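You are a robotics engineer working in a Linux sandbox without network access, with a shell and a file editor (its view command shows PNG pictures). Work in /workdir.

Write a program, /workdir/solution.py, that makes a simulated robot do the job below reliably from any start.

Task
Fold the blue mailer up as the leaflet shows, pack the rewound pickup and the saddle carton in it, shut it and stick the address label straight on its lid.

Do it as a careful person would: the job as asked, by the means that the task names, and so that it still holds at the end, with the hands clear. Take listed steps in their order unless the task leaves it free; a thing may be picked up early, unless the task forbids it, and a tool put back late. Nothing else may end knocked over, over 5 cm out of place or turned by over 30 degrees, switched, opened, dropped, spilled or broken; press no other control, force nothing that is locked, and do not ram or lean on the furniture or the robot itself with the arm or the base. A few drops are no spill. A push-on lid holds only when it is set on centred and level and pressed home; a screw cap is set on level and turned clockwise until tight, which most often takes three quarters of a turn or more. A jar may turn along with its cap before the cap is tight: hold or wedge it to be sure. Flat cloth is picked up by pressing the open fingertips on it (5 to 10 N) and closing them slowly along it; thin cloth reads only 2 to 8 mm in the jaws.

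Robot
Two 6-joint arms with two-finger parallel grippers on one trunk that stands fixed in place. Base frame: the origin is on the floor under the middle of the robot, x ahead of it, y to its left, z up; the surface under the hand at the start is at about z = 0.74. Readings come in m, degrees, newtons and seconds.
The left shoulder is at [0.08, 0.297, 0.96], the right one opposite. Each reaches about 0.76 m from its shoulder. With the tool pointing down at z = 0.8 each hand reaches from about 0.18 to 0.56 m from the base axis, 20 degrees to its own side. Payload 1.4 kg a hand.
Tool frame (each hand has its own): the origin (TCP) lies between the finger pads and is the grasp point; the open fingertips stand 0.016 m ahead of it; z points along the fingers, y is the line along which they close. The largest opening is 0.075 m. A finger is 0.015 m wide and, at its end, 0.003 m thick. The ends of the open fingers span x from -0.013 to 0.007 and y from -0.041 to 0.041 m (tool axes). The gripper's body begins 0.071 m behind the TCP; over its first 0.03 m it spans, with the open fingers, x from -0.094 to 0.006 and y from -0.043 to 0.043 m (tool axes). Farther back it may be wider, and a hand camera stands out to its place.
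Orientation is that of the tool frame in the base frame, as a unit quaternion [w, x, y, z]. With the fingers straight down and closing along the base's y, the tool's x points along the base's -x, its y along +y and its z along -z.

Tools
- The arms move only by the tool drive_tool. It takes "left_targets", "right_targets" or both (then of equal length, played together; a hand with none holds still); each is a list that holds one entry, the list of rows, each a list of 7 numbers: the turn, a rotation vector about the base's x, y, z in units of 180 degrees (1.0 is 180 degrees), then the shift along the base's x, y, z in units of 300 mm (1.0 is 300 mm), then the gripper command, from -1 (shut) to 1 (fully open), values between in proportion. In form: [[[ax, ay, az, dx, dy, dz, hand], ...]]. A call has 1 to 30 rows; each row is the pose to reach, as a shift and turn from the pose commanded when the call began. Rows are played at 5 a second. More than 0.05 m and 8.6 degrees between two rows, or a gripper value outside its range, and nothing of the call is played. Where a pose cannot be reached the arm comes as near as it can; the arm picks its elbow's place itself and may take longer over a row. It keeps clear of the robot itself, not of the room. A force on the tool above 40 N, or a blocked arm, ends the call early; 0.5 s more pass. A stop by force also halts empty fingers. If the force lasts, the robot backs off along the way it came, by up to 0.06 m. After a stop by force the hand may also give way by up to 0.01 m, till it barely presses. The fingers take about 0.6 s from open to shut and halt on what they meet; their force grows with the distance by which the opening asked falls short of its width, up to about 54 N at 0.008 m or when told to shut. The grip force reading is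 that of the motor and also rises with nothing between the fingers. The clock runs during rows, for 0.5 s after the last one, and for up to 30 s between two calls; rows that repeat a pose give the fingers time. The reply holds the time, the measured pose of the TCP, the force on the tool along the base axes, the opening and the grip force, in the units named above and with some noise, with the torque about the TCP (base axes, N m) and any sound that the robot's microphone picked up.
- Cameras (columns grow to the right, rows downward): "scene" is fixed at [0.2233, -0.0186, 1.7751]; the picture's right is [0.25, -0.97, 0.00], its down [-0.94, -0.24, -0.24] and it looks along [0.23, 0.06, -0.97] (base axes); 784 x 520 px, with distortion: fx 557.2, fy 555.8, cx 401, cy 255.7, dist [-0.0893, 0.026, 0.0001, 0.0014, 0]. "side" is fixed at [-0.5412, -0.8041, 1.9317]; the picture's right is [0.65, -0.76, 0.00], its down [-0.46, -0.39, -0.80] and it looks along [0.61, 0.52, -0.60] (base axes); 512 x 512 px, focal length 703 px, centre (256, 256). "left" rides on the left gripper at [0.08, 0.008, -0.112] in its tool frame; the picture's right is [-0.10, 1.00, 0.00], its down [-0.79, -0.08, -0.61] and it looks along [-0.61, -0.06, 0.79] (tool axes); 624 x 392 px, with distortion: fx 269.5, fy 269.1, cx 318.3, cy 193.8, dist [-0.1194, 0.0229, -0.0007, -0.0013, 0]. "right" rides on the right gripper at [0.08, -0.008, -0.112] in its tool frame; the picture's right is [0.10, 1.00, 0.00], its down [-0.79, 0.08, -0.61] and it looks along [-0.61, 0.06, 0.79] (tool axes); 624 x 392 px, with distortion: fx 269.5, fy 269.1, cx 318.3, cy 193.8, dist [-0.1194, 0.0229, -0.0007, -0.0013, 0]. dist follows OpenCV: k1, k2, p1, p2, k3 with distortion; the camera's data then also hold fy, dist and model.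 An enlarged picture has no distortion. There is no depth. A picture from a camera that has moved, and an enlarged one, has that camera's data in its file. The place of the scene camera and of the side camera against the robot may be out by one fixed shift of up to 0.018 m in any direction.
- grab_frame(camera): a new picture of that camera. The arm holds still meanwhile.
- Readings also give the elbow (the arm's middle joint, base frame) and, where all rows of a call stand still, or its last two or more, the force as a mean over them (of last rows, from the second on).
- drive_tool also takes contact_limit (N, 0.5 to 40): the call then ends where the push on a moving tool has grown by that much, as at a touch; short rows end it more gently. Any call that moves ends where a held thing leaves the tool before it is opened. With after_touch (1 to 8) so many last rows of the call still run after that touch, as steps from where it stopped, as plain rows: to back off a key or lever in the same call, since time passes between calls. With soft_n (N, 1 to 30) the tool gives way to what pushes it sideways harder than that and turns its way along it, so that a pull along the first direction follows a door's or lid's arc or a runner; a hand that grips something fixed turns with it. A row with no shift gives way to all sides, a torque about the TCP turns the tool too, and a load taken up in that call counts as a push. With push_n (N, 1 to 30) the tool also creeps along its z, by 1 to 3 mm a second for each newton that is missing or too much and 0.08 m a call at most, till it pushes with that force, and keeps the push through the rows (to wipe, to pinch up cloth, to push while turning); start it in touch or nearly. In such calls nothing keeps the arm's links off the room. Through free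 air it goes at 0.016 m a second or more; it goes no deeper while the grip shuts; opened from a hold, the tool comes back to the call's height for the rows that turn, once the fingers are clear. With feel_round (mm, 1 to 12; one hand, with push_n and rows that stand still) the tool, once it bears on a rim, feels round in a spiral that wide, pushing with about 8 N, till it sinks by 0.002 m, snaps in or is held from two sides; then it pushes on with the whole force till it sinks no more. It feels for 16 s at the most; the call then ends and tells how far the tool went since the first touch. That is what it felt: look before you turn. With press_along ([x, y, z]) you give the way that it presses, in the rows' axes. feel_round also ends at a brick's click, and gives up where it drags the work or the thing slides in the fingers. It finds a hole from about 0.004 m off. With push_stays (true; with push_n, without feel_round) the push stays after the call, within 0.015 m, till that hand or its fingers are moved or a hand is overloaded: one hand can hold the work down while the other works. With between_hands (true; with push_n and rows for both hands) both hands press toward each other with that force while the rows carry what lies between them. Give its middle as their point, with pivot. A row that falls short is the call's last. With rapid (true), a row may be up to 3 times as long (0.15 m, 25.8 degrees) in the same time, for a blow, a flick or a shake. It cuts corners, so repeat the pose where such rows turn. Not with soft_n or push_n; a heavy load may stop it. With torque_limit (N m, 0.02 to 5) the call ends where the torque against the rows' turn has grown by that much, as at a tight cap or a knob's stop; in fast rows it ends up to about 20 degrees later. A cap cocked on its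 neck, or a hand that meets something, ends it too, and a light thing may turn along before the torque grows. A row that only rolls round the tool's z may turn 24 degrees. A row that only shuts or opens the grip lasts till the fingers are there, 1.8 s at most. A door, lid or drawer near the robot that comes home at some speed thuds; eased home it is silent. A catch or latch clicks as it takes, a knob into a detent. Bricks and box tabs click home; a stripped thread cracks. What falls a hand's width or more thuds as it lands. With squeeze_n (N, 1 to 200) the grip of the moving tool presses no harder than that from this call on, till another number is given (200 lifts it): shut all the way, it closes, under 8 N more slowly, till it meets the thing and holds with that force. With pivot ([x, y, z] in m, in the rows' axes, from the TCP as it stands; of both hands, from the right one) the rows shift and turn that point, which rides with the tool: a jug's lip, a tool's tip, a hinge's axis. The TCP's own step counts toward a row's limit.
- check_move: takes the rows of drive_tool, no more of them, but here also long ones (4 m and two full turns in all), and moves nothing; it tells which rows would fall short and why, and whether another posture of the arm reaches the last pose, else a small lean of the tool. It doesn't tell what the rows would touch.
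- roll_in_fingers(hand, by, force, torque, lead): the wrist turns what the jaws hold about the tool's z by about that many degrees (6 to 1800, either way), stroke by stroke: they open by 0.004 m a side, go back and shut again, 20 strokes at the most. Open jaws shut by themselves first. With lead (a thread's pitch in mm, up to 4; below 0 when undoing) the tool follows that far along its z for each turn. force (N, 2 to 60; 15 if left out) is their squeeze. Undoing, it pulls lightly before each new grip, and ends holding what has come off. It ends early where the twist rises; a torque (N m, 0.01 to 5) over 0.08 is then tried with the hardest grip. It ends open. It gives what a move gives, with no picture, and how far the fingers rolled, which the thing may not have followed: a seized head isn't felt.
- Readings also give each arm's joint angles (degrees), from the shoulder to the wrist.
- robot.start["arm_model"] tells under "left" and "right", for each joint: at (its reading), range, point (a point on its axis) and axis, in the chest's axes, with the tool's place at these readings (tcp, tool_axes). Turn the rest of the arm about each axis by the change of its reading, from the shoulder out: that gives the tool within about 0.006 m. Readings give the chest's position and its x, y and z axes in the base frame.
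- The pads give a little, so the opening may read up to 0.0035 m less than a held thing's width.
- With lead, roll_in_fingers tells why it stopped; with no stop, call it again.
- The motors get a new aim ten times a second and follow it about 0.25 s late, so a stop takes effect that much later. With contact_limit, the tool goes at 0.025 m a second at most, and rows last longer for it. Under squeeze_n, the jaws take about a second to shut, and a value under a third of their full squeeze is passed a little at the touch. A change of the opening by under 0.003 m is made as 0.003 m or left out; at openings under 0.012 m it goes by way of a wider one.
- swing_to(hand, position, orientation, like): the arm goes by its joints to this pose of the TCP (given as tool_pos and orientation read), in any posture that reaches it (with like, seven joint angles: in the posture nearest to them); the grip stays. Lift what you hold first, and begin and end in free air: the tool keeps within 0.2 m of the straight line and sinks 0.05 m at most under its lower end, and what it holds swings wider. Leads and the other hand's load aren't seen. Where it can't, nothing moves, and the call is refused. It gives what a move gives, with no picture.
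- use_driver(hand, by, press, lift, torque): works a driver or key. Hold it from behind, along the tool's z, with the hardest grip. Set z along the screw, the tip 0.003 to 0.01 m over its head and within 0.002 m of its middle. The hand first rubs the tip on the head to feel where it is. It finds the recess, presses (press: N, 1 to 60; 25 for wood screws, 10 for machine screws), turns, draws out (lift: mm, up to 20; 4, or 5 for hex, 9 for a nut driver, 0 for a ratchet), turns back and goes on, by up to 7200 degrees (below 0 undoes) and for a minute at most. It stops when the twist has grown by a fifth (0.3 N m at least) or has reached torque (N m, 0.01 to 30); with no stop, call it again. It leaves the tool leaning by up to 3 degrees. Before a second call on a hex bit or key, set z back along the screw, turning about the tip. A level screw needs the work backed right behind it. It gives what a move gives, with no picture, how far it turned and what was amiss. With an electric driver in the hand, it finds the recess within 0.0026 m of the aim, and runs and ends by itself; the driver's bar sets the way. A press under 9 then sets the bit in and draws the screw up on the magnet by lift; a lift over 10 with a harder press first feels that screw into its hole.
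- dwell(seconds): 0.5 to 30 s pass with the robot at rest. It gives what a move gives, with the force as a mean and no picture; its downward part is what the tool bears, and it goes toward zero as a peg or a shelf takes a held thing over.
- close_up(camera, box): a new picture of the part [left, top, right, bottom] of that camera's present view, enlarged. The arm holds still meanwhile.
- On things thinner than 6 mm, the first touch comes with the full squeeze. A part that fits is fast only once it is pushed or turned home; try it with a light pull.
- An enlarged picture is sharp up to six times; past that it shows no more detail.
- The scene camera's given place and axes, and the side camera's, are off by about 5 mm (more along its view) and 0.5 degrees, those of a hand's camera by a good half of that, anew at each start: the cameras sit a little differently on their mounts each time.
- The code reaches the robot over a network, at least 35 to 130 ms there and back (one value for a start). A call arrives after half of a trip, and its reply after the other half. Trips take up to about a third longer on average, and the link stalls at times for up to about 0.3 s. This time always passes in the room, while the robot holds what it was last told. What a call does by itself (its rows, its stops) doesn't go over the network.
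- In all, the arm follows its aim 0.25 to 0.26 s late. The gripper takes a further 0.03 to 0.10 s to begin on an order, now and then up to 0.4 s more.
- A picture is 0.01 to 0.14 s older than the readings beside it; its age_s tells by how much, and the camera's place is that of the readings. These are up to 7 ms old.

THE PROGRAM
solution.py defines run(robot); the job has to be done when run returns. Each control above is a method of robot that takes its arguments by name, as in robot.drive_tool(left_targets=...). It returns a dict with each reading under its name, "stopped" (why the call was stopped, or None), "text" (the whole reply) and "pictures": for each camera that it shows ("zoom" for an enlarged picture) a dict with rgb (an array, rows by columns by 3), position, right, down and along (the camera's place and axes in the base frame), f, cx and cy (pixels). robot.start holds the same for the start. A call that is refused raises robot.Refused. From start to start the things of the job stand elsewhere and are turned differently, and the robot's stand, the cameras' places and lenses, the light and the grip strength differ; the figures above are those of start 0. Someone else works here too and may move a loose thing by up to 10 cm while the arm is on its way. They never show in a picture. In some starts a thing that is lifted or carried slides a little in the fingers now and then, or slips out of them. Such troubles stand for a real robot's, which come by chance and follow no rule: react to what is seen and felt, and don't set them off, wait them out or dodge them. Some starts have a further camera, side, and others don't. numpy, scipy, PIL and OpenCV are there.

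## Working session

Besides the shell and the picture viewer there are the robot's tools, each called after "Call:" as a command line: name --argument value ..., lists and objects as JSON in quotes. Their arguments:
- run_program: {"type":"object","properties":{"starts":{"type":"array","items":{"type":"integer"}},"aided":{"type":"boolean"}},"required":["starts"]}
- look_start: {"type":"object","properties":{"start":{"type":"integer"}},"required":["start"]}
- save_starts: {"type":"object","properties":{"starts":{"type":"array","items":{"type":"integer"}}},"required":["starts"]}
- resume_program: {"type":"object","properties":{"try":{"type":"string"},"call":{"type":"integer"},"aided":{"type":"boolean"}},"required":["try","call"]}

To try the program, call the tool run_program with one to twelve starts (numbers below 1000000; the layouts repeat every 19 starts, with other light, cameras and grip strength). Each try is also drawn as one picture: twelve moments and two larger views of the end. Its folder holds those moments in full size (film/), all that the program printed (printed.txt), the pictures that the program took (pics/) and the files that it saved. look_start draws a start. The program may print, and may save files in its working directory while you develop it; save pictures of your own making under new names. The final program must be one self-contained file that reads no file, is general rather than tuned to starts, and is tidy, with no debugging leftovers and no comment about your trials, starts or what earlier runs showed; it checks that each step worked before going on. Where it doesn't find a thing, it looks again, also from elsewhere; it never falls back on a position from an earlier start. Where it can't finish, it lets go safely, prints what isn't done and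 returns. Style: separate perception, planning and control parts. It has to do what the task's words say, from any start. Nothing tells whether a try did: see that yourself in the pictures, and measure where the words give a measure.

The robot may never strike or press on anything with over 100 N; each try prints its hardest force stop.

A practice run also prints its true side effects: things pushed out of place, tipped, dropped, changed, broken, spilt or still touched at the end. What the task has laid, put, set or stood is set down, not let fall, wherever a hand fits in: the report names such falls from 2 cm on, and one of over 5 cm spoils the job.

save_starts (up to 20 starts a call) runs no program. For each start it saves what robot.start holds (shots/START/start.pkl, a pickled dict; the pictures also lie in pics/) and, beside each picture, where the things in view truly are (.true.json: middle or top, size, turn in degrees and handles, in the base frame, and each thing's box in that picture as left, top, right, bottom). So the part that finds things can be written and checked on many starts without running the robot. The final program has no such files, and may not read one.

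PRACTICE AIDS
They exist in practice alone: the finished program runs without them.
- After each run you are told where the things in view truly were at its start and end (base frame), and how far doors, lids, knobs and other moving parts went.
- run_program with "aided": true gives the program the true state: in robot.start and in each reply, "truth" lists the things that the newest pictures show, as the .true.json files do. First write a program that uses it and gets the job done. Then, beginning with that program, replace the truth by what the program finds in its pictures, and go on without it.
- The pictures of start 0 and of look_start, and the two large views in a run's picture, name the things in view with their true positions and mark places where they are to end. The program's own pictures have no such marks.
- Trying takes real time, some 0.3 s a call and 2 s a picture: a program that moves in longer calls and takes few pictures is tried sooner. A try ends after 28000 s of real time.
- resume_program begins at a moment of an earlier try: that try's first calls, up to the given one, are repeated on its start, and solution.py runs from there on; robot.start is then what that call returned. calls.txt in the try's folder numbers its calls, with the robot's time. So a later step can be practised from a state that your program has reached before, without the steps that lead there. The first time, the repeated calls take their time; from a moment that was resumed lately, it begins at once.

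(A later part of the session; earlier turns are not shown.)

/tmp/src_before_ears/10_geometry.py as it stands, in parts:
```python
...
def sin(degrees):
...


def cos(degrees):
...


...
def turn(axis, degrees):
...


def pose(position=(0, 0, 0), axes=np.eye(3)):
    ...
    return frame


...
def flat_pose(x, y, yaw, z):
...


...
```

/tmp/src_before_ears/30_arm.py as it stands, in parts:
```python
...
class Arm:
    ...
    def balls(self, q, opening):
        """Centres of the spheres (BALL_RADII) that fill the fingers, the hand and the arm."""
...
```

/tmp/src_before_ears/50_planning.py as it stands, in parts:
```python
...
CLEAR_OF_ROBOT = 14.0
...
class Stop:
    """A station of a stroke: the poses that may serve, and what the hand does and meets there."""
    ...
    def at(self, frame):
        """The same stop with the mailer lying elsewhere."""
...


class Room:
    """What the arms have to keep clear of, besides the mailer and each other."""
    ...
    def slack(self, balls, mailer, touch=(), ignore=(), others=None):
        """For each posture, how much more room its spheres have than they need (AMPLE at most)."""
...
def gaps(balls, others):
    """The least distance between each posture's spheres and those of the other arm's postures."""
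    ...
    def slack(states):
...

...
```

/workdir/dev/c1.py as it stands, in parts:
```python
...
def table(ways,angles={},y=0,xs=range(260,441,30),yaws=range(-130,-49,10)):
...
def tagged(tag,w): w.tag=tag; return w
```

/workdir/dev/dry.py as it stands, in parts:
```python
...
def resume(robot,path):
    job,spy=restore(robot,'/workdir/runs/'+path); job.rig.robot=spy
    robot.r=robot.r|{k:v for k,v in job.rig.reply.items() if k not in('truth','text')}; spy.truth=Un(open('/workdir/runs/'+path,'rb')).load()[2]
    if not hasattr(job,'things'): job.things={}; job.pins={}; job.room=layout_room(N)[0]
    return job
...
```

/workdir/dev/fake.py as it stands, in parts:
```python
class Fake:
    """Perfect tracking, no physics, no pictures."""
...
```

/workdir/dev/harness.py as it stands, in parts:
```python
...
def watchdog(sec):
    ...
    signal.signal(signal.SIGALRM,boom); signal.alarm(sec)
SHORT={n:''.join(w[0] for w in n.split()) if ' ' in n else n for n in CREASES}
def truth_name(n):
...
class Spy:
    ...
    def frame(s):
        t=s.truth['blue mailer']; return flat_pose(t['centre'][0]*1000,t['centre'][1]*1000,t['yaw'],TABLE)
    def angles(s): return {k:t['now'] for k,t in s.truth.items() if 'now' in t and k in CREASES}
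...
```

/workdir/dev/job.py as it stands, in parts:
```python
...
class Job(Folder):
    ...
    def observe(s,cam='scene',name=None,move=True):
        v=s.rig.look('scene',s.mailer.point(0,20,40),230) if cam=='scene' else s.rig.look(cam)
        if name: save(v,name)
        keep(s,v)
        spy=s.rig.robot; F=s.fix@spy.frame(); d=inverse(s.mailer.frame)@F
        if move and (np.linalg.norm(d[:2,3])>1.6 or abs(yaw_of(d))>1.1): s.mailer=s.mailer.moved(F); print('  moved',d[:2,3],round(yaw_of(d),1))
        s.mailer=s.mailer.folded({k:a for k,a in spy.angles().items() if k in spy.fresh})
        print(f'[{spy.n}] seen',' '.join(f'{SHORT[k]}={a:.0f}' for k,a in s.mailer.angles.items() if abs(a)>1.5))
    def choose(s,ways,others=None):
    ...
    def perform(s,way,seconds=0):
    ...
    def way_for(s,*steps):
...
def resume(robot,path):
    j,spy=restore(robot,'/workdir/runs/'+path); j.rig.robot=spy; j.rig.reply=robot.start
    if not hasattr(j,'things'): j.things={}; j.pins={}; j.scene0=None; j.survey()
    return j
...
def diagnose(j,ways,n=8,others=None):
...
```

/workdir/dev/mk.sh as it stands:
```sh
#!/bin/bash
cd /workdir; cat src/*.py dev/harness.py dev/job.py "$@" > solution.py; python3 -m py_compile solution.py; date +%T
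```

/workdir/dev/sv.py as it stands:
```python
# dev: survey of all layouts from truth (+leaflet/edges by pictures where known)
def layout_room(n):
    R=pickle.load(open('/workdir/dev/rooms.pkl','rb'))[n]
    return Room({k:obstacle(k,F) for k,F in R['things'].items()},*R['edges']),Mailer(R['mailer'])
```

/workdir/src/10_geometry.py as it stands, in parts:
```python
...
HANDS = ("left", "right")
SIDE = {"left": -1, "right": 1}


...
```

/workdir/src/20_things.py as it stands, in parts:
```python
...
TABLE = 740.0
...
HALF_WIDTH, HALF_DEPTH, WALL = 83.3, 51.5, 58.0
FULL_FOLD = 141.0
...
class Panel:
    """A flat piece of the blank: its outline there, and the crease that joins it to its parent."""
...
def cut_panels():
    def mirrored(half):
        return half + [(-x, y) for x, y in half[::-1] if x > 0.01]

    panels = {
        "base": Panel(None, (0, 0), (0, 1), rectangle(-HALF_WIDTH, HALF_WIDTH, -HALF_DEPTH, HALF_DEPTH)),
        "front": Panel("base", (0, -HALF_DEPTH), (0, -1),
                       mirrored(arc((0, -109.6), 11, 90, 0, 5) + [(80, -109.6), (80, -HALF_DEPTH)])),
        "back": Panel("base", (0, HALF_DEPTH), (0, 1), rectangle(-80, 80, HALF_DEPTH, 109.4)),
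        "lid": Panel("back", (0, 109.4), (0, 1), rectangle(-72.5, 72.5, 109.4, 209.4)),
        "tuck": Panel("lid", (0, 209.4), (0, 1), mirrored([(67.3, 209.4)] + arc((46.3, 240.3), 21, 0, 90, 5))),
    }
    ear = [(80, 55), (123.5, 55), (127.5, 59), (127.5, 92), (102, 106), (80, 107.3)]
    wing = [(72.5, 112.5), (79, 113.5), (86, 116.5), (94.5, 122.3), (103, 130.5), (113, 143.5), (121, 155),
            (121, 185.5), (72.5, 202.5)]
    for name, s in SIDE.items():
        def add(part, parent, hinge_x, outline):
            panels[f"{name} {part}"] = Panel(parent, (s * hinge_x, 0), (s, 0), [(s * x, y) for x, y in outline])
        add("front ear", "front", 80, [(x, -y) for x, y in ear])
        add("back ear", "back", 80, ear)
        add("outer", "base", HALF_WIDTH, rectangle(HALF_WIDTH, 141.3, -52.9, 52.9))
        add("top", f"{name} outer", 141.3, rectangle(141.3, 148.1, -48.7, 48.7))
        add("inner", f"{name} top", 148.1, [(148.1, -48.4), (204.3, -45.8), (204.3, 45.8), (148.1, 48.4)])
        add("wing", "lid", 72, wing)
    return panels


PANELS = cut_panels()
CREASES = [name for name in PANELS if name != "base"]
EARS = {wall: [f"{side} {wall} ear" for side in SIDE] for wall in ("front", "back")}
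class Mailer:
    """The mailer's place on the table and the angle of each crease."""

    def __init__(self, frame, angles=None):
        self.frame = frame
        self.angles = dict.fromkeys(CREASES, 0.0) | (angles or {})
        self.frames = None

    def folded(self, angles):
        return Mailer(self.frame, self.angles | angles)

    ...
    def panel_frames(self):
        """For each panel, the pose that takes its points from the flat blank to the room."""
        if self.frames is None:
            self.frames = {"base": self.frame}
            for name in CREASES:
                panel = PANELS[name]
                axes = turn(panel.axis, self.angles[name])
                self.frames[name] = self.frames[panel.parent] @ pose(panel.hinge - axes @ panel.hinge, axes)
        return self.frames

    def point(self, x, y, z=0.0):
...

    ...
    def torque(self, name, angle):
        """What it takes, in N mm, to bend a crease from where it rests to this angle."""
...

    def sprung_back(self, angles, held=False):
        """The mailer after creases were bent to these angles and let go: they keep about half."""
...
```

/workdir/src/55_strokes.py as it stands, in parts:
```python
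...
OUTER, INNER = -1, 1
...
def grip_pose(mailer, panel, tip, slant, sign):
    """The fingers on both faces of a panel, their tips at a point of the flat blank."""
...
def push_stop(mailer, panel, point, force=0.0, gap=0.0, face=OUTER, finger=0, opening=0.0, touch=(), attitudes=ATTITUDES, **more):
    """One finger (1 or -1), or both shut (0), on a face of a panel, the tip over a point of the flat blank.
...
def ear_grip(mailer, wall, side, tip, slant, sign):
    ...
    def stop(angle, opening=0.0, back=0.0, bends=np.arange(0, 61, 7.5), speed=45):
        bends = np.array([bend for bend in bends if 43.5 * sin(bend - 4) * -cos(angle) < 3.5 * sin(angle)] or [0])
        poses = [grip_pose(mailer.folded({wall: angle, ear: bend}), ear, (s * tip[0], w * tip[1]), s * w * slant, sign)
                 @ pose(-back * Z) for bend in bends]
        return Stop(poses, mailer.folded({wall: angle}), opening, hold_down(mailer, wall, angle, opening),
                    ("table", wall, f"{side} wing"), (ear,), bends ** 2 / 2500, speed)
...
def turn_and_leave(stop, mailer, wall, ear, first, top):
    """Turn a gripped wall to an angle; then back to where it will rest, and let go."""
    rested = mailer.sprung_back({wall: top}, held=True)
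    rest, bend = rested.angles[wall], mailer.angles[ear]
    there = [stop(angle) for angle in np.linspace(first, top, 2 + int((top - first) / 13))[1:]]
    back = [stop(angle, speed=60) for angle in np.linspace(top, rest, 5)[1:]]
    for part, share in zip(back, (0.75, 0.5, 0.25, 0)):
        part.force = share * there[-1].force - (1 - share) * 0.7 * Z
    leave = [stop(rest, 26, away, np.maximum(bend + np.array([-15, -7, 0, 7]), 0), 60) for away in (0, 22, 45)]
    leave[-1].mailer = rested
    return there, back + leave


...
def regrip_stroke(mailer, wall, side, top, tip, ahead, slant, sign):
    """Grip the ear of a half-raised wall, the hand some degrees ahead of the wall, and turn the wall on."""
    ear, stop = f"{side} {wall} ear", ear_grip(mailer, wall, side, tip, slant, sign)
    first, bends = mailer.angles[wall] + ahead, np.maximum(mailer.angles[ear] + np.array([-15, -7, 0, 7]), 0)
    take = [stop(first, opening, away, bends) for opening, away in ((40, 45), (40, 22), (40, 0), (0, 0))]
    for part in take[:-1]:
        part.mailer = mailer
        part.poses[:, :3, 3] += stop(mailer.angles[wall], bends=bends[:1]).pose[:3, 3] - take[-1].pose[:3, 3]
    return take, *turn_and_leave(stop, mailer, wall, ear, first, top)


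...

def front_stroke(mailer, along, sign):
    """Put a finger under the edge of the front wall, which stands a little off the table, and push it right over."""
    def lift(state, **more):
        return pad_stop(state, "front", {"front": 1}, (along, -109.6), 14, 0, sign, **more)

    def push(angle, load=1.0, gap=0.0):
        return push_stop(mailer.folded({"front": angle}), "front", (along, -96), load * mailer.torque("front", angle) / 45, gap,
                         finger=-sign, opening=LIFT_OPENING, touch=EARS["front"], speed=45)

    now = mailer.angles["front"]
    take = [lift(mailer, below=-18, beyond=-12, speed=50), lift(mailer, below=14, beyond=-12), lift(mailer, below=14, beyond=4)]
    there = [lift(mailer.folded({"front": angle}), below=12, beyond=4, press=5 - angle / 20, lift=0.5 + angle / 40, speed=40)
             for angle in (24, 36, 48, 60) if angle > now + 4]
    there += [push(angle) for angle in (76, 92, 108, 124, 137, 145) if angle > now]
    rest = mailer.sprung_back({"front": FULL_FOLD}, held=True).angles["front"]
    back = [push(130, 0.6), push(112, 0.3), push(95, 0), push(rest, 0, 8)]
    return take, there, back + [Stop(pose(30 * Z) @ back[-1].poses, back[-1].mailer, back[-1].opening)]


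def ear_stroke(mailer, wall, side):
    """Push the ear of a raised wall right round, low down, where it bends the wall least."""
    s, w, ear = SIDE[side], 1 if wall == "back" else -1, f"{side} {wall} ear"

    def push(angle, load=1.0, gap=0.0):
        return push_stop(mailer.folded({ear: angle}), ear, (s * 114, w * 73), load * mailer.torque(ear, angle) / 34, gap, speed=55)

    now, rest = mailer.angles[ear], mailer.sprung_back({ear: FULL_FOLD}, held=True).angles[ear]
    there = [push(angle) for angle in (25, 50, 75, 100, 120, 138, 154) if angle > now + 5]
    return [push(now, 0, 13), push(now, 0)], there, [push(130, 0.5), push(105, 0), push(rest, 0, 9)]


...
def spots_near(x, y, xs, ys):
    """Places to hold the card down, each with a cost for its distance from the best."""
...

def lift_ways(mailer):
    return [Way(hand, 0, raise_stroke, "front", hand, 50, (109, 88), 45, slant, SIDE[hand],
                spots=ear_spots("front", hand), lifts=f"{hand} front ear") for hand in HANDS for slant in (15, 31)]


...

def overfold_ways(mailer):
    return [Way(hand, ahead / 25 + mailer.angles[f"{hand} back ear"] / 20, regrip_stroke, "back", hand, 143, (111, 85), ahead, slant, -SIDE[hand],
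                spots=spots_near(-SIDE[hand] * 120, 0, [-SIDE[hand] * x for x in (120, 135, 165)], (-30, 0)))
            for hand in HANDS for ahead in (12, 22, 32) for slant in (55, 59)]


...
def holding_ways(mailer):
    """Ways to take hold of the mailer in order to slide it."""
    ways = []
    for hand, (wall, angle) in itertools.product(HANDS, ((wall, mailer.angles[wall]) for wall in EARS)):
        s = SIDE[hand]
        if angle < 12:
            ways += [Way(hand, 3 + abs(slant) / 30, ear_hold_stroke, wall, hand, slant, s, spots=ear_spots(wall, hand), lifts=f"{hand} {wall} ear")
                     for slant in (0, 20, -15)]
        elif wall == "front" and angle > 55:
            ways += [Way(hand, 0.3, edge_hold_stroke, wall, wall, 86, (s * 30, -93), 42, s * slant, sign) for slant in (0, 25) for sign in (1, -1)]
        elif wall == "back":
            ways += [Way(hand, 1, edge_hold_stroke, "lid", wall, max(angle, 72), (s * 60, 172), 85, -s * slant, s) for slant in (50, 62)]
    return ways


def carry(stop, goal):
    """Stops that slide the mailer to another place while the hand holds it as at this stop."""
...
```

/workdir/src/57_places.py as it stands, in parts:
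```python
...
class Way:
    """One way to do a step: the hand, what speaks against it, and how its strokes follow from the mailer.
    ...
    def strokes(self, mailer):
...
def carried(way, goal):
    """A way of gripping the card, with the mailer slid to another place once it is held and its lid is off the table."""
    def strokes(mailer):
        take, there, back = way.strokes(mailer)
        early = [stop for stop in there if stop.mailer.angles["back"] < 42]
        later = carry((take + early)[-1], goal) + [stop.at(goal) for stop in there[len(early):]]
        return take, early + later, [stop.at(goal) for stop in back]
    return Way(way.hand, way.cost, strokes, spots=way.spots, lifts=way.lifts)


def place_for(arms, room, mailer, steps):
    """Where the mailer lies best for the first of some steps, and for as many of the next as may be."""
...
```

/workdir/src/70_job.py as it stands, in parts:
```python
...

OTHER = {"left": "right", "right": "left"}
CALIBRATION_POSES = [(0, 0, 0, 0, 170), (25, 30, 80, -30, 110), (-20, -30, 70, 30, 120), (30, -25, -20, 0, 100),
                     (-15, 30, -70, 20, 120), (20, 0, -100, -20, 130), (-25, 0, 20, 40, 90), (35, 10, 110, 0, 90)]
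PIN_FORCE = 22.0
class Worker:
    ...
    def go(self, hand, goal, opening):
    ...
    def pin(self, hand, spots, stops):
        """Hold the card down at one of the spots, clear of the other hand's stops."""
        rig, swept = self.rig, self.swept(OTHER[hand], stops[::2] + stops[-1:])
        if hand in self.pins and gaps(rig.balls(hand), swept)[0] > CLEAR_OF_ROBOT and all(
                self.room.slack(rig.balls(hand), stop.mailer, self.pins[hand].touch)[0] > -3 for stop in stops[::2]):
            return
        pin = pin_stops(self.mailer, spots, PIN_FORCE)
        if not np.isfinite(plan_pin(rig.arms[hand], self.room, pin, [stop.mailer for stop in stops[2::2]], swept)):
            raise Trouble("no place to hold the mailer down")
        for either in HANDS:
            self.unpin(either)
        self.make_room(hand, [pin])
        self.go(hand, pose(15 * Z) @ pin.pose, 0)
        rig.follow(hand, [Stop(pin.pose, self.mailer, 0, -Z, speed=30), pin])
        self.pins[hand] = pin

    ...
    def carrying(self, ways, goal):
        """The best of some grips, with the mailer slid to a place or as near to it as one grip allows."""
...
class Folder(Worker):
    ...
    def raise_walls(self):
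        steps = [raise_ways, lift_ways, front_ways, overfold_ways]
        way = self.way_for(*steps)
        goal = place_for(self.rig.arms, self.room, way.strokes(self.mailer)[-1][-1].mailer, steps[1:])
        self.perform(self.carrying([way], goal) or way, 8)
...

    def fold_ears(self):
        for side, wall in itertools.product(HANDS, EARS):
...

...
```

Call:
resume_program --try "027_start3" --call 34 --aided true

```text
start 3: the program ran to its end; ended at 255 s after 66 calls; force stops 0; side effects: ret box left side is still touched; ret box left roll is still touched; picture: runs/044_start3/film.png
truly, at the start (base frame, m): blue mailer middle [0.355, -0.138, 0.741], turned -66.0 degrees; rewound pickup middle [0.29, 0.15, 0.748], turned 126.0 degrees; blue mailer inside top [0.358, -0.136, 0.743], turned -66.0 degrees; saddle carton middle [0.476, 0.147, 0.748], turned 41.0 degrees; address label middle [0.341, -0.446, 0.815], turned -94.0 degrees; blue mailer right front ear middle [0.325, -0.263, 0.741], turned to -0.0 degrees (shut 90.0, open 0.0); blue mailer front wall middle [0.282, -0.171, 0.741], turned to 0.0 degrees (shut 90.0, open 0.0); blue mailer right outer wall middle [0.401, -0.24, 0.741], turned to -0.0 degrees (shut 90.0, open 0.0); blue mailer right wall top middle [0.414, -0.27, 0.741], turned to -0.0 degrees (shut 90.0, open 0.0); blue mailer right inner wall middle [0.427, -0.298, 0.741], turned to -0.0 degrees (shut 90.0, open 0.0); label feeder middle [0.383, -0.45, 0.777], turned -94.0 degrees; blue mailer right back ear middle [0.469, -0.198, 0.741], turned to 0.0 degrees (shut 90.0, open 0.0); blue mailer left front ear middle [0.241, -0.077, 0.741], turned to -0.0 degrees (shut 90.0, open 0.0); blue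 mailer back wall middle [0.428, -0.104, 0.741], turned to -0.0 degrees (shut 90.0, open 0.0); blue mailer left outer wall middle [0.309, -0.035, 0.741], turned to -0.0 degrees (shut 90.0, open 0.0); blue mailer left wall top middle [0.295, -0.006, 0.741], turned to -0.0 degrees (shut 90.0, open 0.0)
truly, at the end (base frame, m): blue mailer middle [0.438, -0.077, 0.742], turned -72.0 degrees; rewound pickup middle [0.29, 0.15, 0.748], turned 126.0 degrees; blue mailer inside top [0.442, -0.076, 0.743], turned -72.0 degrees; saddle carton middle [0.476, 0.147, 0.748], turned 41.0 degrees; address label middle [0.341, -0.446, 0.815], turned -94.0 degrees; blue mailer left wall top middle [0.393, 0.06, 0.741], turned to 0.4 degrees (shut 90.0, open 0.0); blue mailer left inner wall middle [0.383, 0.09, 0.742], turned to 0.3 degrees (shut 90.0, open 0.0); blue mailer left outer wall middle [0.403, 0.03, 0.741], turned to -0.1 degrees (shut 90.0, open 0.0); blue mailer left front ear middle [0.339, -0.002, 0.762], turned to 0.1 degrees (shut 90.0, open 0.0); blue mailer front wall middle [0.371, -0.1, 0.762], turned to 46.4 degrees (shut 90.0, open 0.0); blue mailer left back ear middle [0.471, 0.041, 0.764], turned to 6.0 degrees (shut 90.0, open 0.0); blue mailer right front ear middle [0.409, -0.193, 0.767], turned to 22.6 degrees (shut 90.0, open 0.0); blue mailer right outer wall middle [0.473, -0.184, 0.742], turned to 0.1 degrees (shut 90.0, open 0.0); blue mailer left lid wing middle [0.525, 0.049, 0.824], turned to 0.1 degrees (shut 90.0, open 0.0); blue mailer back wall middle [0.505, -0.055, 0.764], turned to 49.6 degrees (shut 90.0, open 0.0); blue mailer right wall top middle [0.484, -0.215, 0.742], turned to -0.0 degrees (shut 90.0, open 0.0)
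truly, parts that move: blue mailer right front ear turns from 90 (shut) to 0 (open) degrees: -0 at the start, -0 to 45.8 on the way, 22.6 at the end; blue mailer front wall turns from 90 (shut) to 0 (open) degrees: 0 at the start, 0 to 83.3 on the way, 46.4 at the end; blue mailer right outer wall turns from 90 (shut) to 0 (open) degrees: -0 at the start, -0 to 0.7 on the way, 0.1 at the end; blue mailer right wall top turns from 90 (shut) to 0 (open) degrees: -0 at the start, -0 to -0 on the way, -0 at the end; blue mailer right inner wall turns from 90 (shut) to 0 (open) degrees: -0 at the start, -0 to -0 on the way, -0 at the end; blue mailer right back ear turns from 90 (shut) to 0 (open) degrees: 0 at the start, -1.4 to 0.1 on the way, -1.4 at the end; blue mailer left front ear turns from 90 (shut) to 0 (open) degrees: -0 at the start, -0 to 0.1 on the way, 0.1 at the end; blue mailer back wall turns from 90 (shut) to 0 (open) degrees: -0 at the start, -0 to 96.3 on the way, 49.6 at the end
[5,-1,2] o45.4 M[0,0]y-0t0 rfe=42/42
[61] 1/1 r[102,-76,41] e[0,-1,-1] F[-1,-1,-1] o45.0 M[0,0]y-0t0 rfe=17/19
[62] seen back=51 lbe=6 rfe=17
CK 62 62
way right raise_stroke['front','right',50,(109,88),45,31,1] 0s 15@-38c-92 30@-36c-97 53@-40c-113 49@-11c-118 49@-11c-118 55@-21c-118
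[64] seen back=51 lbe=6 rfe=17
[65] 10/10 r[103,-83,24] e[2,5,2] F[-2,1,2] o2.2 M[0,0]y-0t0 rfe=46/45
[66] 4/4 r[108,-61,34] e[3,3,-5] F[-3,-5,4] o2.2 M[0,0]y-0t0 rfe=31/20 front=47/50
[68] 7/7 r[138,-93,52] e[-2,-1,-4] F[-1,1,-2] o25.9 M[0,0]y-0t0 front=24/26
[69] seen front=24 back=51 lbe=6 rfe=23
CK 69 69
way right regrip_stroke['back','right',143,(111,85),32,55,-1] 0s 35@3c168 35@-7c-177 44@-35c-161 60@-49c-151 40@-28c-166 35@7c166
[72] pin 24@-150c-46  l[-145,-7,-3] e[-10,-7,-8] F[-2,-2,24] o0.0 M[0,0]y-0t0 
[74] seen front=24 back=51 lbe=6 rfe=23
[75] 4/4 r[115,50,24] e[4,-2,-11] F[1,2,-1] o0.0 M[0,-1]y-1t0 back=51/83
[76] 5/5 r[114,22,14] e[3,-3,-8] F[0,-2,7] o0.0 M[0,-1]y-1t0 
[78] 7/7 r[135,57,69] e[-1,0,-2] F[-1,-1,0] o26.3 M[0,-1]y-1t0 
[79] seen front=24 back=80 lbe=6 rfe=23
CK 79 79
way right front_stroke[30,-1] 0s 14@-90c-0 12@-90c-0
[81] seen front=24 back=51 lbe=6 rfe=23
[82] 1/3 r[30,-95,51] e[0,0,-1] F[0,1,0] o44.3 M[0,-1]y-1t0 
[83] 2/3 r[29,-94,21] e[-1,1,2] F[0,1,2] o44.3 M[0,-1]y-1t0 
[84] 3/3 r[29,-81,14] e[-1,-1,0] F[0,-1,1] o44.3 M[0,-1]y-1t0 
[85] 1/9 r[29,-73,23] e[-1,2,-2] F[0,-2,-3] o44.3 M[0,0]y-0t0 front=34/36
[86] 2/9 r[29,-70,31] e[-1,-3,-3] F[0,-3,-2] o44.3 M[0,1]y-0t2 front=36/48
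[87] 3/9 r[30,-64,38] e[0,-6,-3] F[-3,-1,-2] o44.3 M[1,3]y1t4 front=41/60 lt=3/0
[88] 4/9 r[31,-45,51] e[1,-4,2] F[2,-5,-1] o44.6 M[1,9]y3t4 front=58/76 lt=4/0
[89] 5/9 r[33,-29,51] e[3,0,1] F[1,-5,-1] o44.6 M[0,13]y4t3 front=71/92
[90] 6/9 r[36,-16,48] e[6,1,0] F[1,-5,0] o44.3 M[0,17]y6t1 front=81/108
[91] 7/9 r[35,-9,42] e[5,-4,-1] F[1,-6,0] o44.6 M[0,21]y7t0 front=82/124
[92] 8/9 r[34,-6,34] e[4,-8,-3] F[1,-5,3] o44.6 M[0,22]y8t0 front=83/137
[93] 9/9 r[35,-6,27] e[5,-12,-5] F[1,-3,2] o44.6 M[0,22]y8t0 front=82/145
[95] 1/5 r[33,-8,32] e[3,-6,-9] F[0,-2,1] o44.3 M[-1,24]y8t2 front=80/130
[96] 2/5 r[30,-17,41] e[0,-3,-7] F[0,0,-2] o44.3 M[-1,24]y8t7 front=69/112 lt=5/0
[97] 3/5 r[30,-32,47] e[0,-5,-4] F[1,2,0] o44.3 M[-1,24]y8t5 front=56/95 lt=4/0
[98] 4/5 r[30,-47,45] e[0,0,-2] F[0,2,0] o44.3 M[-1,24]y8t0 front=46/79
[99] 5/5 r[31,-50,75] e[1,-3,-3] F[0,0,-1] o44.3 M[-1,24]y8t0 front=46/79
  moved [-0.9 23.5] 8.0
[100] seen front=46 back=50 lbe=6 rfe=23
CK 100 100
```

```bash
cd /workdir && cat > dev/c3.py <<'E'
exec(open('/workdir/dev/c1.py').read())
def turn_stroke(m,tip,slant,sign,top):
    return [[Stop(grip_pose(m.folded({'front':a}),'front',tip,slant,sign),m.folded({'front':a}),0,touch=('table',*EARS['front']),ignore=('front',)) for a in (80,100,120,top)]]
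for back in (52,):
  for top in (143,):
    def ways(m): return [tagged(f'{sl},{sg},{x}',Way('left',0,turn_stroke,(-x,-92),sl,sg,top)) for sl in (0,-15,-30,-45) for sg in (1,-1) for x in (30,58)]
    for y in (0,-100,100):
      print(back,top,y); table(ways,{'back':back},y,xs=range(260,411,30))
E
timeout 500 python3 dev/c3.py
```

```text
52 143 0
                260            290            320            350            380            410
-130              -              -              -              -              -              - 
-120              -              -              -              -              -              - 
-110              -              -              -              -              -              - 
-100              -              -              -              -              -              - 
 -90              -              -              -              -              -              - 
 -80              -              -              -              -              -              - 
 -70              -              -              -              -              -              - 
 -60              -              -              -              -              -              - 
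 -50              -              -              -              -              -              - 
52 143 -100
                260            290            320            350            380            410
-130              -              -              -              -              -              - 
-120              -              -              -              -              -              - 
-110              -              -              -              -              -              - 
-100              -              -              -              -              -              - 
 -90              -              -              -              -              -              - 
 -80              -              -              -              -              -              - 
 -70              -              -              -              -              -              - 
 -60              -              -              -              -              -              - 
 -50              -              -              -              -              -              - 
52 143 100
                260            290            320            350            380            410
-130              -              -              -              -              -              - 
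-120              -              -              -              -              -              - 
-110              -              -              -              -              -              - 
-100              -              -              -              -              -              - 
 -90              -              -              -              -              -              - 
 -80              -              -              -              -              -              - 
 -70              -              -              -              -              -              - 
 -60              -              -              -              -              -              - 
 -50              -              -              -              -              -              - 
```

```bash
cd /workdir && cat > dev/c3.py <<'E'
exec(open('/workdir/dev/c1.py').read())
def turn_stroke(m,tip,slant,sign,top):
    return [[Stop(grip_pose(m.folded({'front':a}),'front',tip,slant,sign),m.folded({'front':a}),0,touch=('table',*EARS['front']),ignore=('front',)) for a in (80,100,120,top)]]
j=Job(Fake(10)); j.room=Room()
for p in ((320,0,-60),(320,0,-90)):
 for back in (52,0):
  j.mailer=Mailer(flat_pose(*p,TABLE),{'back':back}); print(p,back)
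  diagnose(j,[Way('left',0,turn_stroke,(-x,-92),sl,sg,143) for sl in (30,0,-30,-45) for sg in (1,-1) for x in (30,)],8)
E
timeout 500 python3 dev/c3.py
```

```text
(320, 0, -60) 52
l [(-30, -92), 0, 1, 143] 4 3=lid:-50b200
l [(-30, -92), -30, 1, 143] 4 0=platform:-30b138 3=tuck:-50b200
l [(-30, -92), -45, 1, 143] 4 0=platform:-11b104 3=tuck:-24b200
l [(-30, -92), 30, 1, 143] 4 0=j3:-10 1=j3:-13 2=j3:-90 3=j3:-90
l [(-30, -92), 30, -1, 143] 4 0=j5:-55 1=j5:-50 2=j5:-30 3=j3:-24
l [(-30, -92), 0, -1, 143] 4 0=j5:-59 1=j5:-51 2=j5:-36 3=j5:-15
l [(-30, -92), -30, -1, 143] 4 0=j5:-58 1=j5:-55 2=j5:-51 3=j5:-42
l [(-30, -92), -45, -1, 143] 4 0=j5:-55 1=j5:-59 2=j5:-60 3=j5:-54
(320, 0, -60) 0
l [(-30, -92), 0, 1, 143] 4 2.4
l [(-30, -92), -30, 1, 143] 4 0=platform:-30b138
l [(-30, -92), -45, 1, 143] 4 0=platform:-11b104
l [(-30, -92), 30, 1, 143] 4 0=j3:-10 1=j3:-13 2=j3:-90 3=j3:-90
l [(-30, -92), 30, -1, 143] 4 0=j5:-55 1=j5:-50 2=j5:-30 3=j3:-24
l [(-30, -92), 0, -1, 143] 4 0=j5:-59 1=j5:-51 2=j5:-36 3=j5:-15
l [(-30, -92), -30, -1, 143] 4 0=j5:-58 1=j5:-55 2=j5:-51 3=j5:-42
l [(-30, -92), -45, -1, 143] 4 0=j5:-55 1=j5:-59 2=j5:-60 3=j5:-54
(320, 0, -90) 52
l [(-30, -92), 0, 1, 143] 4 3=j3:-90
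l [(-30, -92), -30, 1, 143] 4 3=lid:-39b200
l [(-30, -92), -45, 1, 143] 4 3=lw:-44b200
l [(-30, -92), 30, 1, 143] 4 1=j3:-0 2=j3:-90 3=j3:-90
l [(-30, -92), 30, -1, 143] 4 0=j5:-41 1=j5:-25 2=j3:-12 3=j3:-90
l [(-30, -92), 0, -1, 143] 4 0=j5:-25 1=j5:-14 2=j5:-3 3=j3:-12
l [(-30, -92), -30, -1, 143] 4 0=j5:-12 1=j5:-7 2=j5:-1 3=lw:-23b200
l [(-30, -92), -45, -1, 143] 4 0=j5:-9 1=j5:-8 2=j5:-3 3=li:-16b104
(320, 0, -90) 0
l [(-30, -92), -30, 1, 143] 4 1.4
l [(-30, -92), -45, 1, 143] 4 1.0
l [(-30, -92), 0, 1, 143] 4 3=j3:-90
l [(-30, -92), 30, 1, 143] 4 1=j3:-0 2=j3:-90 3=j3:-90
l [(-30, -92), -30, -1, 143] 4 0=j5:-12 1=j5:-7 2=j5:-1
l [(-30, -92), 30, -1, 143] 4 0=j5:-41 1=j5:-25 2=j3:-12 3=j3:-90
l [(-30, -92), 0, -1, 143] 4 0=j5:-25 1=j5:-14 2=j5:-3 3=j3:-12
l [(-30, -92), -45, -1, 143] 4 0=j5:-9 1=j5:-8 2=j5:-3 3=li:-16b104
```

```bash
cd /workdir && python3 - <<'E'
p='src/20_things.py'; s=open(p).read()
s=s.replace('''    """The mailer's place on the table and the angle of each crease."""''','''    """The mailer's place on the table and the angle of each crease; the base's angle tips it back over its rear edge."""''')
s=s.replace("dict.fromkeys(CREASES, 0.0)","dict.fromkeys(PANELS, 0.0)")
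s=s.replace('''            self.frames = {"base": self.frame}
            for name in CREASES:
                panel = PANELS[name]
                axes = turn(panel.axis, self.angles[name])
                self.frames[name] = self.frames[panel.parent] @ pose(panel.hinge - axes @ panel.hinge, axes)''','''            self.frames = {}
            for name, panel in PANELS.items():
                axes = turn(panel.axis, self.angles[name])
                self.frames[name] = self.frames.get(panel.parent, self.frame) @ pose(panel.hinge - axes @ panel.hinge, axes)''')
s=s.replace('"base": Panel(None, (0, 0), (0, 1),','"base": Panel(None, (0, HALF_DEPTH), (0, -1),')
open(p,'w').write(s)

p='src/55_strokes.py'; s=open(p).read()
# G1: flatten the ear at the top
s=s.replace('''        bends = np.array([bend for bend in bends if 43.5 * sin(bend - 4) * -cos(angle) < 3.5 * sin(angle)] or [0])
''','''        bends = np.array([bend for bend in bends if 43.5 * sin(bend - 4) * -cos(angle) < 3.5 * sin(angle)] or [0])
''')
s=s.replace('''    there = [stop(angle) for angle in np.linspace(first, top, 2 + int((top - first) / 13))[1:]]
''','''    there = [stop(angle) for angle in np.linspace(first, top, 2 + int((top - first) / 13))[1:-1]] + [stop(top, bends=[-6 if top < 120 else 0])]
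''')
s=s.replace('''    rest, bend = rested.angles[wall], mailer.angles[ear]
''','''    rest, bend = rested.angles[wall], mailer.angles[ear] / 2
''')
s=s.replace("((40, 45), (40, 22), (40, 0), (0, 0))]","((48, 45), (48, 22), (48, 0), (0, 0))]")
s=s.replace("for ahead in (12, 22, 32)","for ahead in (12, 22)")
s=s.replace('ahead / 25 + mailer.angles[f"{hand} back ear"] / 20,','ahead / 25 + mailer.angles[f"{OTHER[hand]} back ear"] / 10,')
a=s.index("def front_stroke("); b=s.index("def ear_stroke(")
s=s[:a]+'''def tipped(mailer, tilt=None):
    """The mailer rocked back until it lies on its lid, with its base and front wall in the air; or part of the way."""
    back = mailer.angles["back"] - (0 if mailer.angles["base"] > 10 else 3)
    return mailer.folded({"back": back, "base": back if tilt is None else tilt})


def tip_stroke(mailer, along):
    """Press the half-raised lid down to the table, where it stays."""
    def press(share, gap=0.0):
        return push_stop(tipped(mailer, share * tipped(mailer).angles["base"]), "lid", (along, 135), gap=gap, face=INNER, speed=45,
                         touch=("table", "back"))
    return [press(0, 14), press(0)], [press(share) for share in (0.3, 0.6, 0.9)], [press(1, 25)]


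def lay_stroke(mailer, along, first, top, slant, sign):
    """Grip the front wall of the tipped mailer, the fingers at some slope, and lay the base down with that wall upright."""
    def stop(tilt, slope, opening=0.0, away=0.0, state=None):
        held = mailer.folded({"base": tilt, "front": slope - tilt})
        grip = grip_pose(held, "front", (along, -91), slant, sign)
        grip[:3, 3] = grip_pose(state or held, "front", (along, -91), slant, sign)[:3, 3]
        return Stop(grip @ pose(-away * Z), state or held, opening, -Z * (0 if opening else 0.5 + (slope - tilt) / 40),
                    ("table", "front", *EARS["front"]), () if opening else ("front",), speed=60)

    mailer = tipped(mailer)
    tilt, rested = mailer.angles["base"], mailer.sprung_back({"front": top}).folded({"base": 0, "back": mailer.angles["back"] + 3})
    take = [stop(tilt, first, opening, away, mailer) for opening, away in ((56, 42), (56, 20), (56, 0), (0, 0))]
    there = [stop(tilt * (1 - share), first + share * (top - first)) for share in (0.25, 0.5, 0.75, 1)]
    return take, there, [stop(0, 76), stop(0, 76, 50, 0, rested), stop(0, 76, 50, 30, rested)]


def front_stroke(mailer, along):
    """Push the half-raised front wall right over."""
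    def push(angle, load=1.0, gap=0.0, reach=46):
        return push_stop(mailer.folded({"front": angle}), "front", (along, -HALF_DEPTH - reach), load * mailer.torque("front", angle) / reach,
                         gap, touch=EARS["front"], speed=45)

    now, rest = mailer.angles["front"], mailer.sprung_back({"front": FULL_FOLD}, held=True).angles["front"]
    there = [push(angle) for angle in (60, 76, 92, 108, 124, 137, 147) if angle > now + 4]
    return [push(now, 0, 12), push(now, 0)], there, [push(130, 0.6), push(112, 0.3), push(95, 0), push(rest, 0, 10)]


'''+s[b:]
a=s.index("def lift_ways("); b=s.index("def overfold_ways(")
s=s[:a]+'''def tip_ways(mailer):
    return [Way(hand, 0, tip_stroke, SIDE[hand] * 45) for hand in HANDS]


def lay_ways(mailer):
    return [Way(hand, (first - 60) / 25 + (100 - top) / 40 + slant / 40, lay_stroke, SIDE[hand] * 32, first, top, SIDE[hand] * slant, sign)
            for hand in HANDS for first in (60, 76) for top in (100, 90) for slant in (0, 22) for sign in (1, -1)]


def front_ways(mailer):
    return [Way(hand, along / 60, front_stroke, SIDE[hand] * along,
                spots=spots_near(0, 15, [-SIDE[hand] * x for x in (0, 15, 30, 45)], (10, 30))) for hand in HANDS for along in (22, 40)]


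'''+s[b:]
s=s.replace('''        elif wall == "front" and angle > 55:
            ways += [Way(hand, 0.3, edge_hold_stroke, wall, wall, 86,''','''        elif wall == "front" and angle > 40:
            ways += [Way(hand, 0.3, edge_hold_stroke, wall, wall, max(76, angle),''')
s=s.replace('''        elif wall == "back":
            ways += [Way(hand, 1, edge_hold_stroke, "lid", wall, max(angle, 72), (s * 60, 172), 85, -s * slant, s) for slant in (50, 62)]
''','')
s=s.replace("        if angle < 12:\n","        if angle < 12:\n")
open(p,'w').write(s)

p='src/57_places.py'; s=open(p).read()
s=s.replace('''        early = [stop for stop in there if stop.mailer.angles["back"] < 42]
        later = carry((take + early)[-1], goal) + [stop.at(goal) for stop in there[len(early):]]
        return take, early + later, [stop.at(goal) for stop in back]''','''        return take, there + carry((take + there)[-1], goal), [stop.at(goal) for stop in back]''')
s=s.replace("once it is held and its lid is off the table.","before it is let go.")
open(p,'w').write(s)

p='src/10_geometry.py'; s=open(p).read()
s=s.replace('''SIDE = {"left": -1, "right": 1}
''','''OTHER = {"left": "right", "right": "left"}
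SIDE = {"left": -1, "right": 1}
''')
open(p,'w').write(s)
p='src/70_job.py'; s=open(p).read()
s=s.replace('OTHER = {"left": "right", "right": "left"}\n','')
s=s.replace('''        if hand in self.pins and gaps(rig.balls(hand), swept)[0] > CLEAR_OF_ROBOT and all(
                self.room.slack(rig.balls(hand), stop.mailer, self.pins[hand].touch)[0] > -3 for stop in stops[::2]):
            return
''','''        if hand in self.pins and gaps(rig.balls(hand), swept)[0] > CLEAR_OF_ROBOT:
            near = min(np.linalg.norm(self.mailer.point(x, y) - self.pins[hand].pose[:3, 3]) for x, y, _ in spots) < 12
            if near and all(self.room.slack(rig.balls(hand), stop.mailer, self.pins[hand].touch)[0] > -3 for stop in stops[::2]):
                return
''')
a=s.index("        steps = [raise_ways, lift_ways"); b=s.index("    def fold_ears")
s=s[:a]+'''        self.perform(self.way_for(raise_ways, lay_ways), 8)
        self.lay_down()
        self.perform(self.way_for(front_ways, overfold_ways), 15)
        self.perform(self.way_for(overfold_ways), 15)

    def lay_down(self):
        self.perform(self.choose(tip_ways(self.mailer))[0])
        ways = lay_ways(self.mailer)
        goal = place_for(self.rig.arms, self.room, ways[0].strokes(self.mailer)[-1][-1].mailer, [front_ways, overfold_ways])
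        self.perform(self.carrying(ways, goal) or self.choose(ways)[0])

'''+s[b:]
open(p,'w').write(s)

p='dev/harness.py'; s=open(p).read()
s=s.replace("if ' ' in n else n for n in CREASES}","if ' ' in n else n for n in PANELS}")
s=s.replace("t=s.truth['blue mailer']; return flat_pose(t['centre'][0]*1000,t['centre'][1]*1000,t['yaw'],TABLE)","t=s.truth['blue mailer']; return flat_pose(t['centre'][0]*1000,t['centre'][1]*1000,t['yaw'],TABLE)@pose((0,-51.5*(1-cos(t.get('tilt',0))),0))")
open(p,'w').write(s)
p='dev/job.py'; s=open(p).read()
s=s.replace("        s.mailer=s.mailer.folded({k:a for k,a in spy.angles().items() if k in spy.fresh})\n","        t=spy.truth['blue mailer']['tilt']; s.mailer=s.mailer.folded({k:a for k,a in spy.angles().items() if k in spy.fresh}|{'base':t*(t>10)})\n")
s=s.replace("j.rig.reply=robot.start\n","j.rig.reply=robot.start; j.mailer=j.mailer.folded({})\n")
open(p,'w').write(s)
p='dev/dry.py'; s=open(p).read()
s=s.replace("job.rig.robot=spy\n","job.rig.robot=spy; job.mailer=job.mailer.folded({})\n")
open(p,'w').write(s)
E
cat > dev/e23.py <<'E'
def run(robot):
    watchdog(1500)
    j=resume(robot,'027_start3/ck_cal.pkl'); rig=j.rig; spy=rig.robot
    j.raise_walls()
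    j.fold_ears()
E
dev/mk.sh dev/e23.py && timeout 550 python3 dev/dry.py 3 2>&1 | cut -c1-220 | tail -24
```

```text
23:19:46
cost inf
l ['back', 'left', 100, (109, 88), 45, 31, -1] 25 17=pickup:-12b138
l ['back', 'left', 100, (109, 88), 45, 34, -1] 25 17=pickup:-3b138
l ['back', 'left', 88, (109, 88), 45, 31, -1] 24 16=pickup:-15b138
slide to [ 340. -180.] -60 from [ 358.9 -138.9] -66
way left pry_stroke['leftbackear',(-127.5,76),42,0,-1] 0s 7@180c-90
way left strokes[] 0s 12@180c-90 19@-180c-90 25@-180c-90 38@180c-90 45@180c-90 45@-174c-84
way left raise_stroke['back','left',100,(109,88),45,31,-1] 0s 15@142c-92 38@143c-102 46@160c-114 49@-169c-126 59@179c-178 63@163c-135
way right tip_stroke[45] 0s 0@-180c158
way right strokes[] 0s 30@-90c0 10@-90c0 10@90c0 10@74c-16 10@58c-32 14@-130c-40
way right front_stroke[22] 0s 12@-90c-0
Traceback (most recent call last):
  File "/workdir/dev/dry.py", line 16, in <module>
    f=Fake(N); run(f); print('sim s',f.rows/5)
               ~~~^^^
  File "<string>", line 1754, in run
  File "<string>", line 1584, in raise_walls
  File "<string>", line 1698, in perform
  File "<string>", line 1563, in perform
  File "<string>", line 1679, in pin
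  File "<string>", line 1493, in pin
Trouble: no place to hold the mailer down
```

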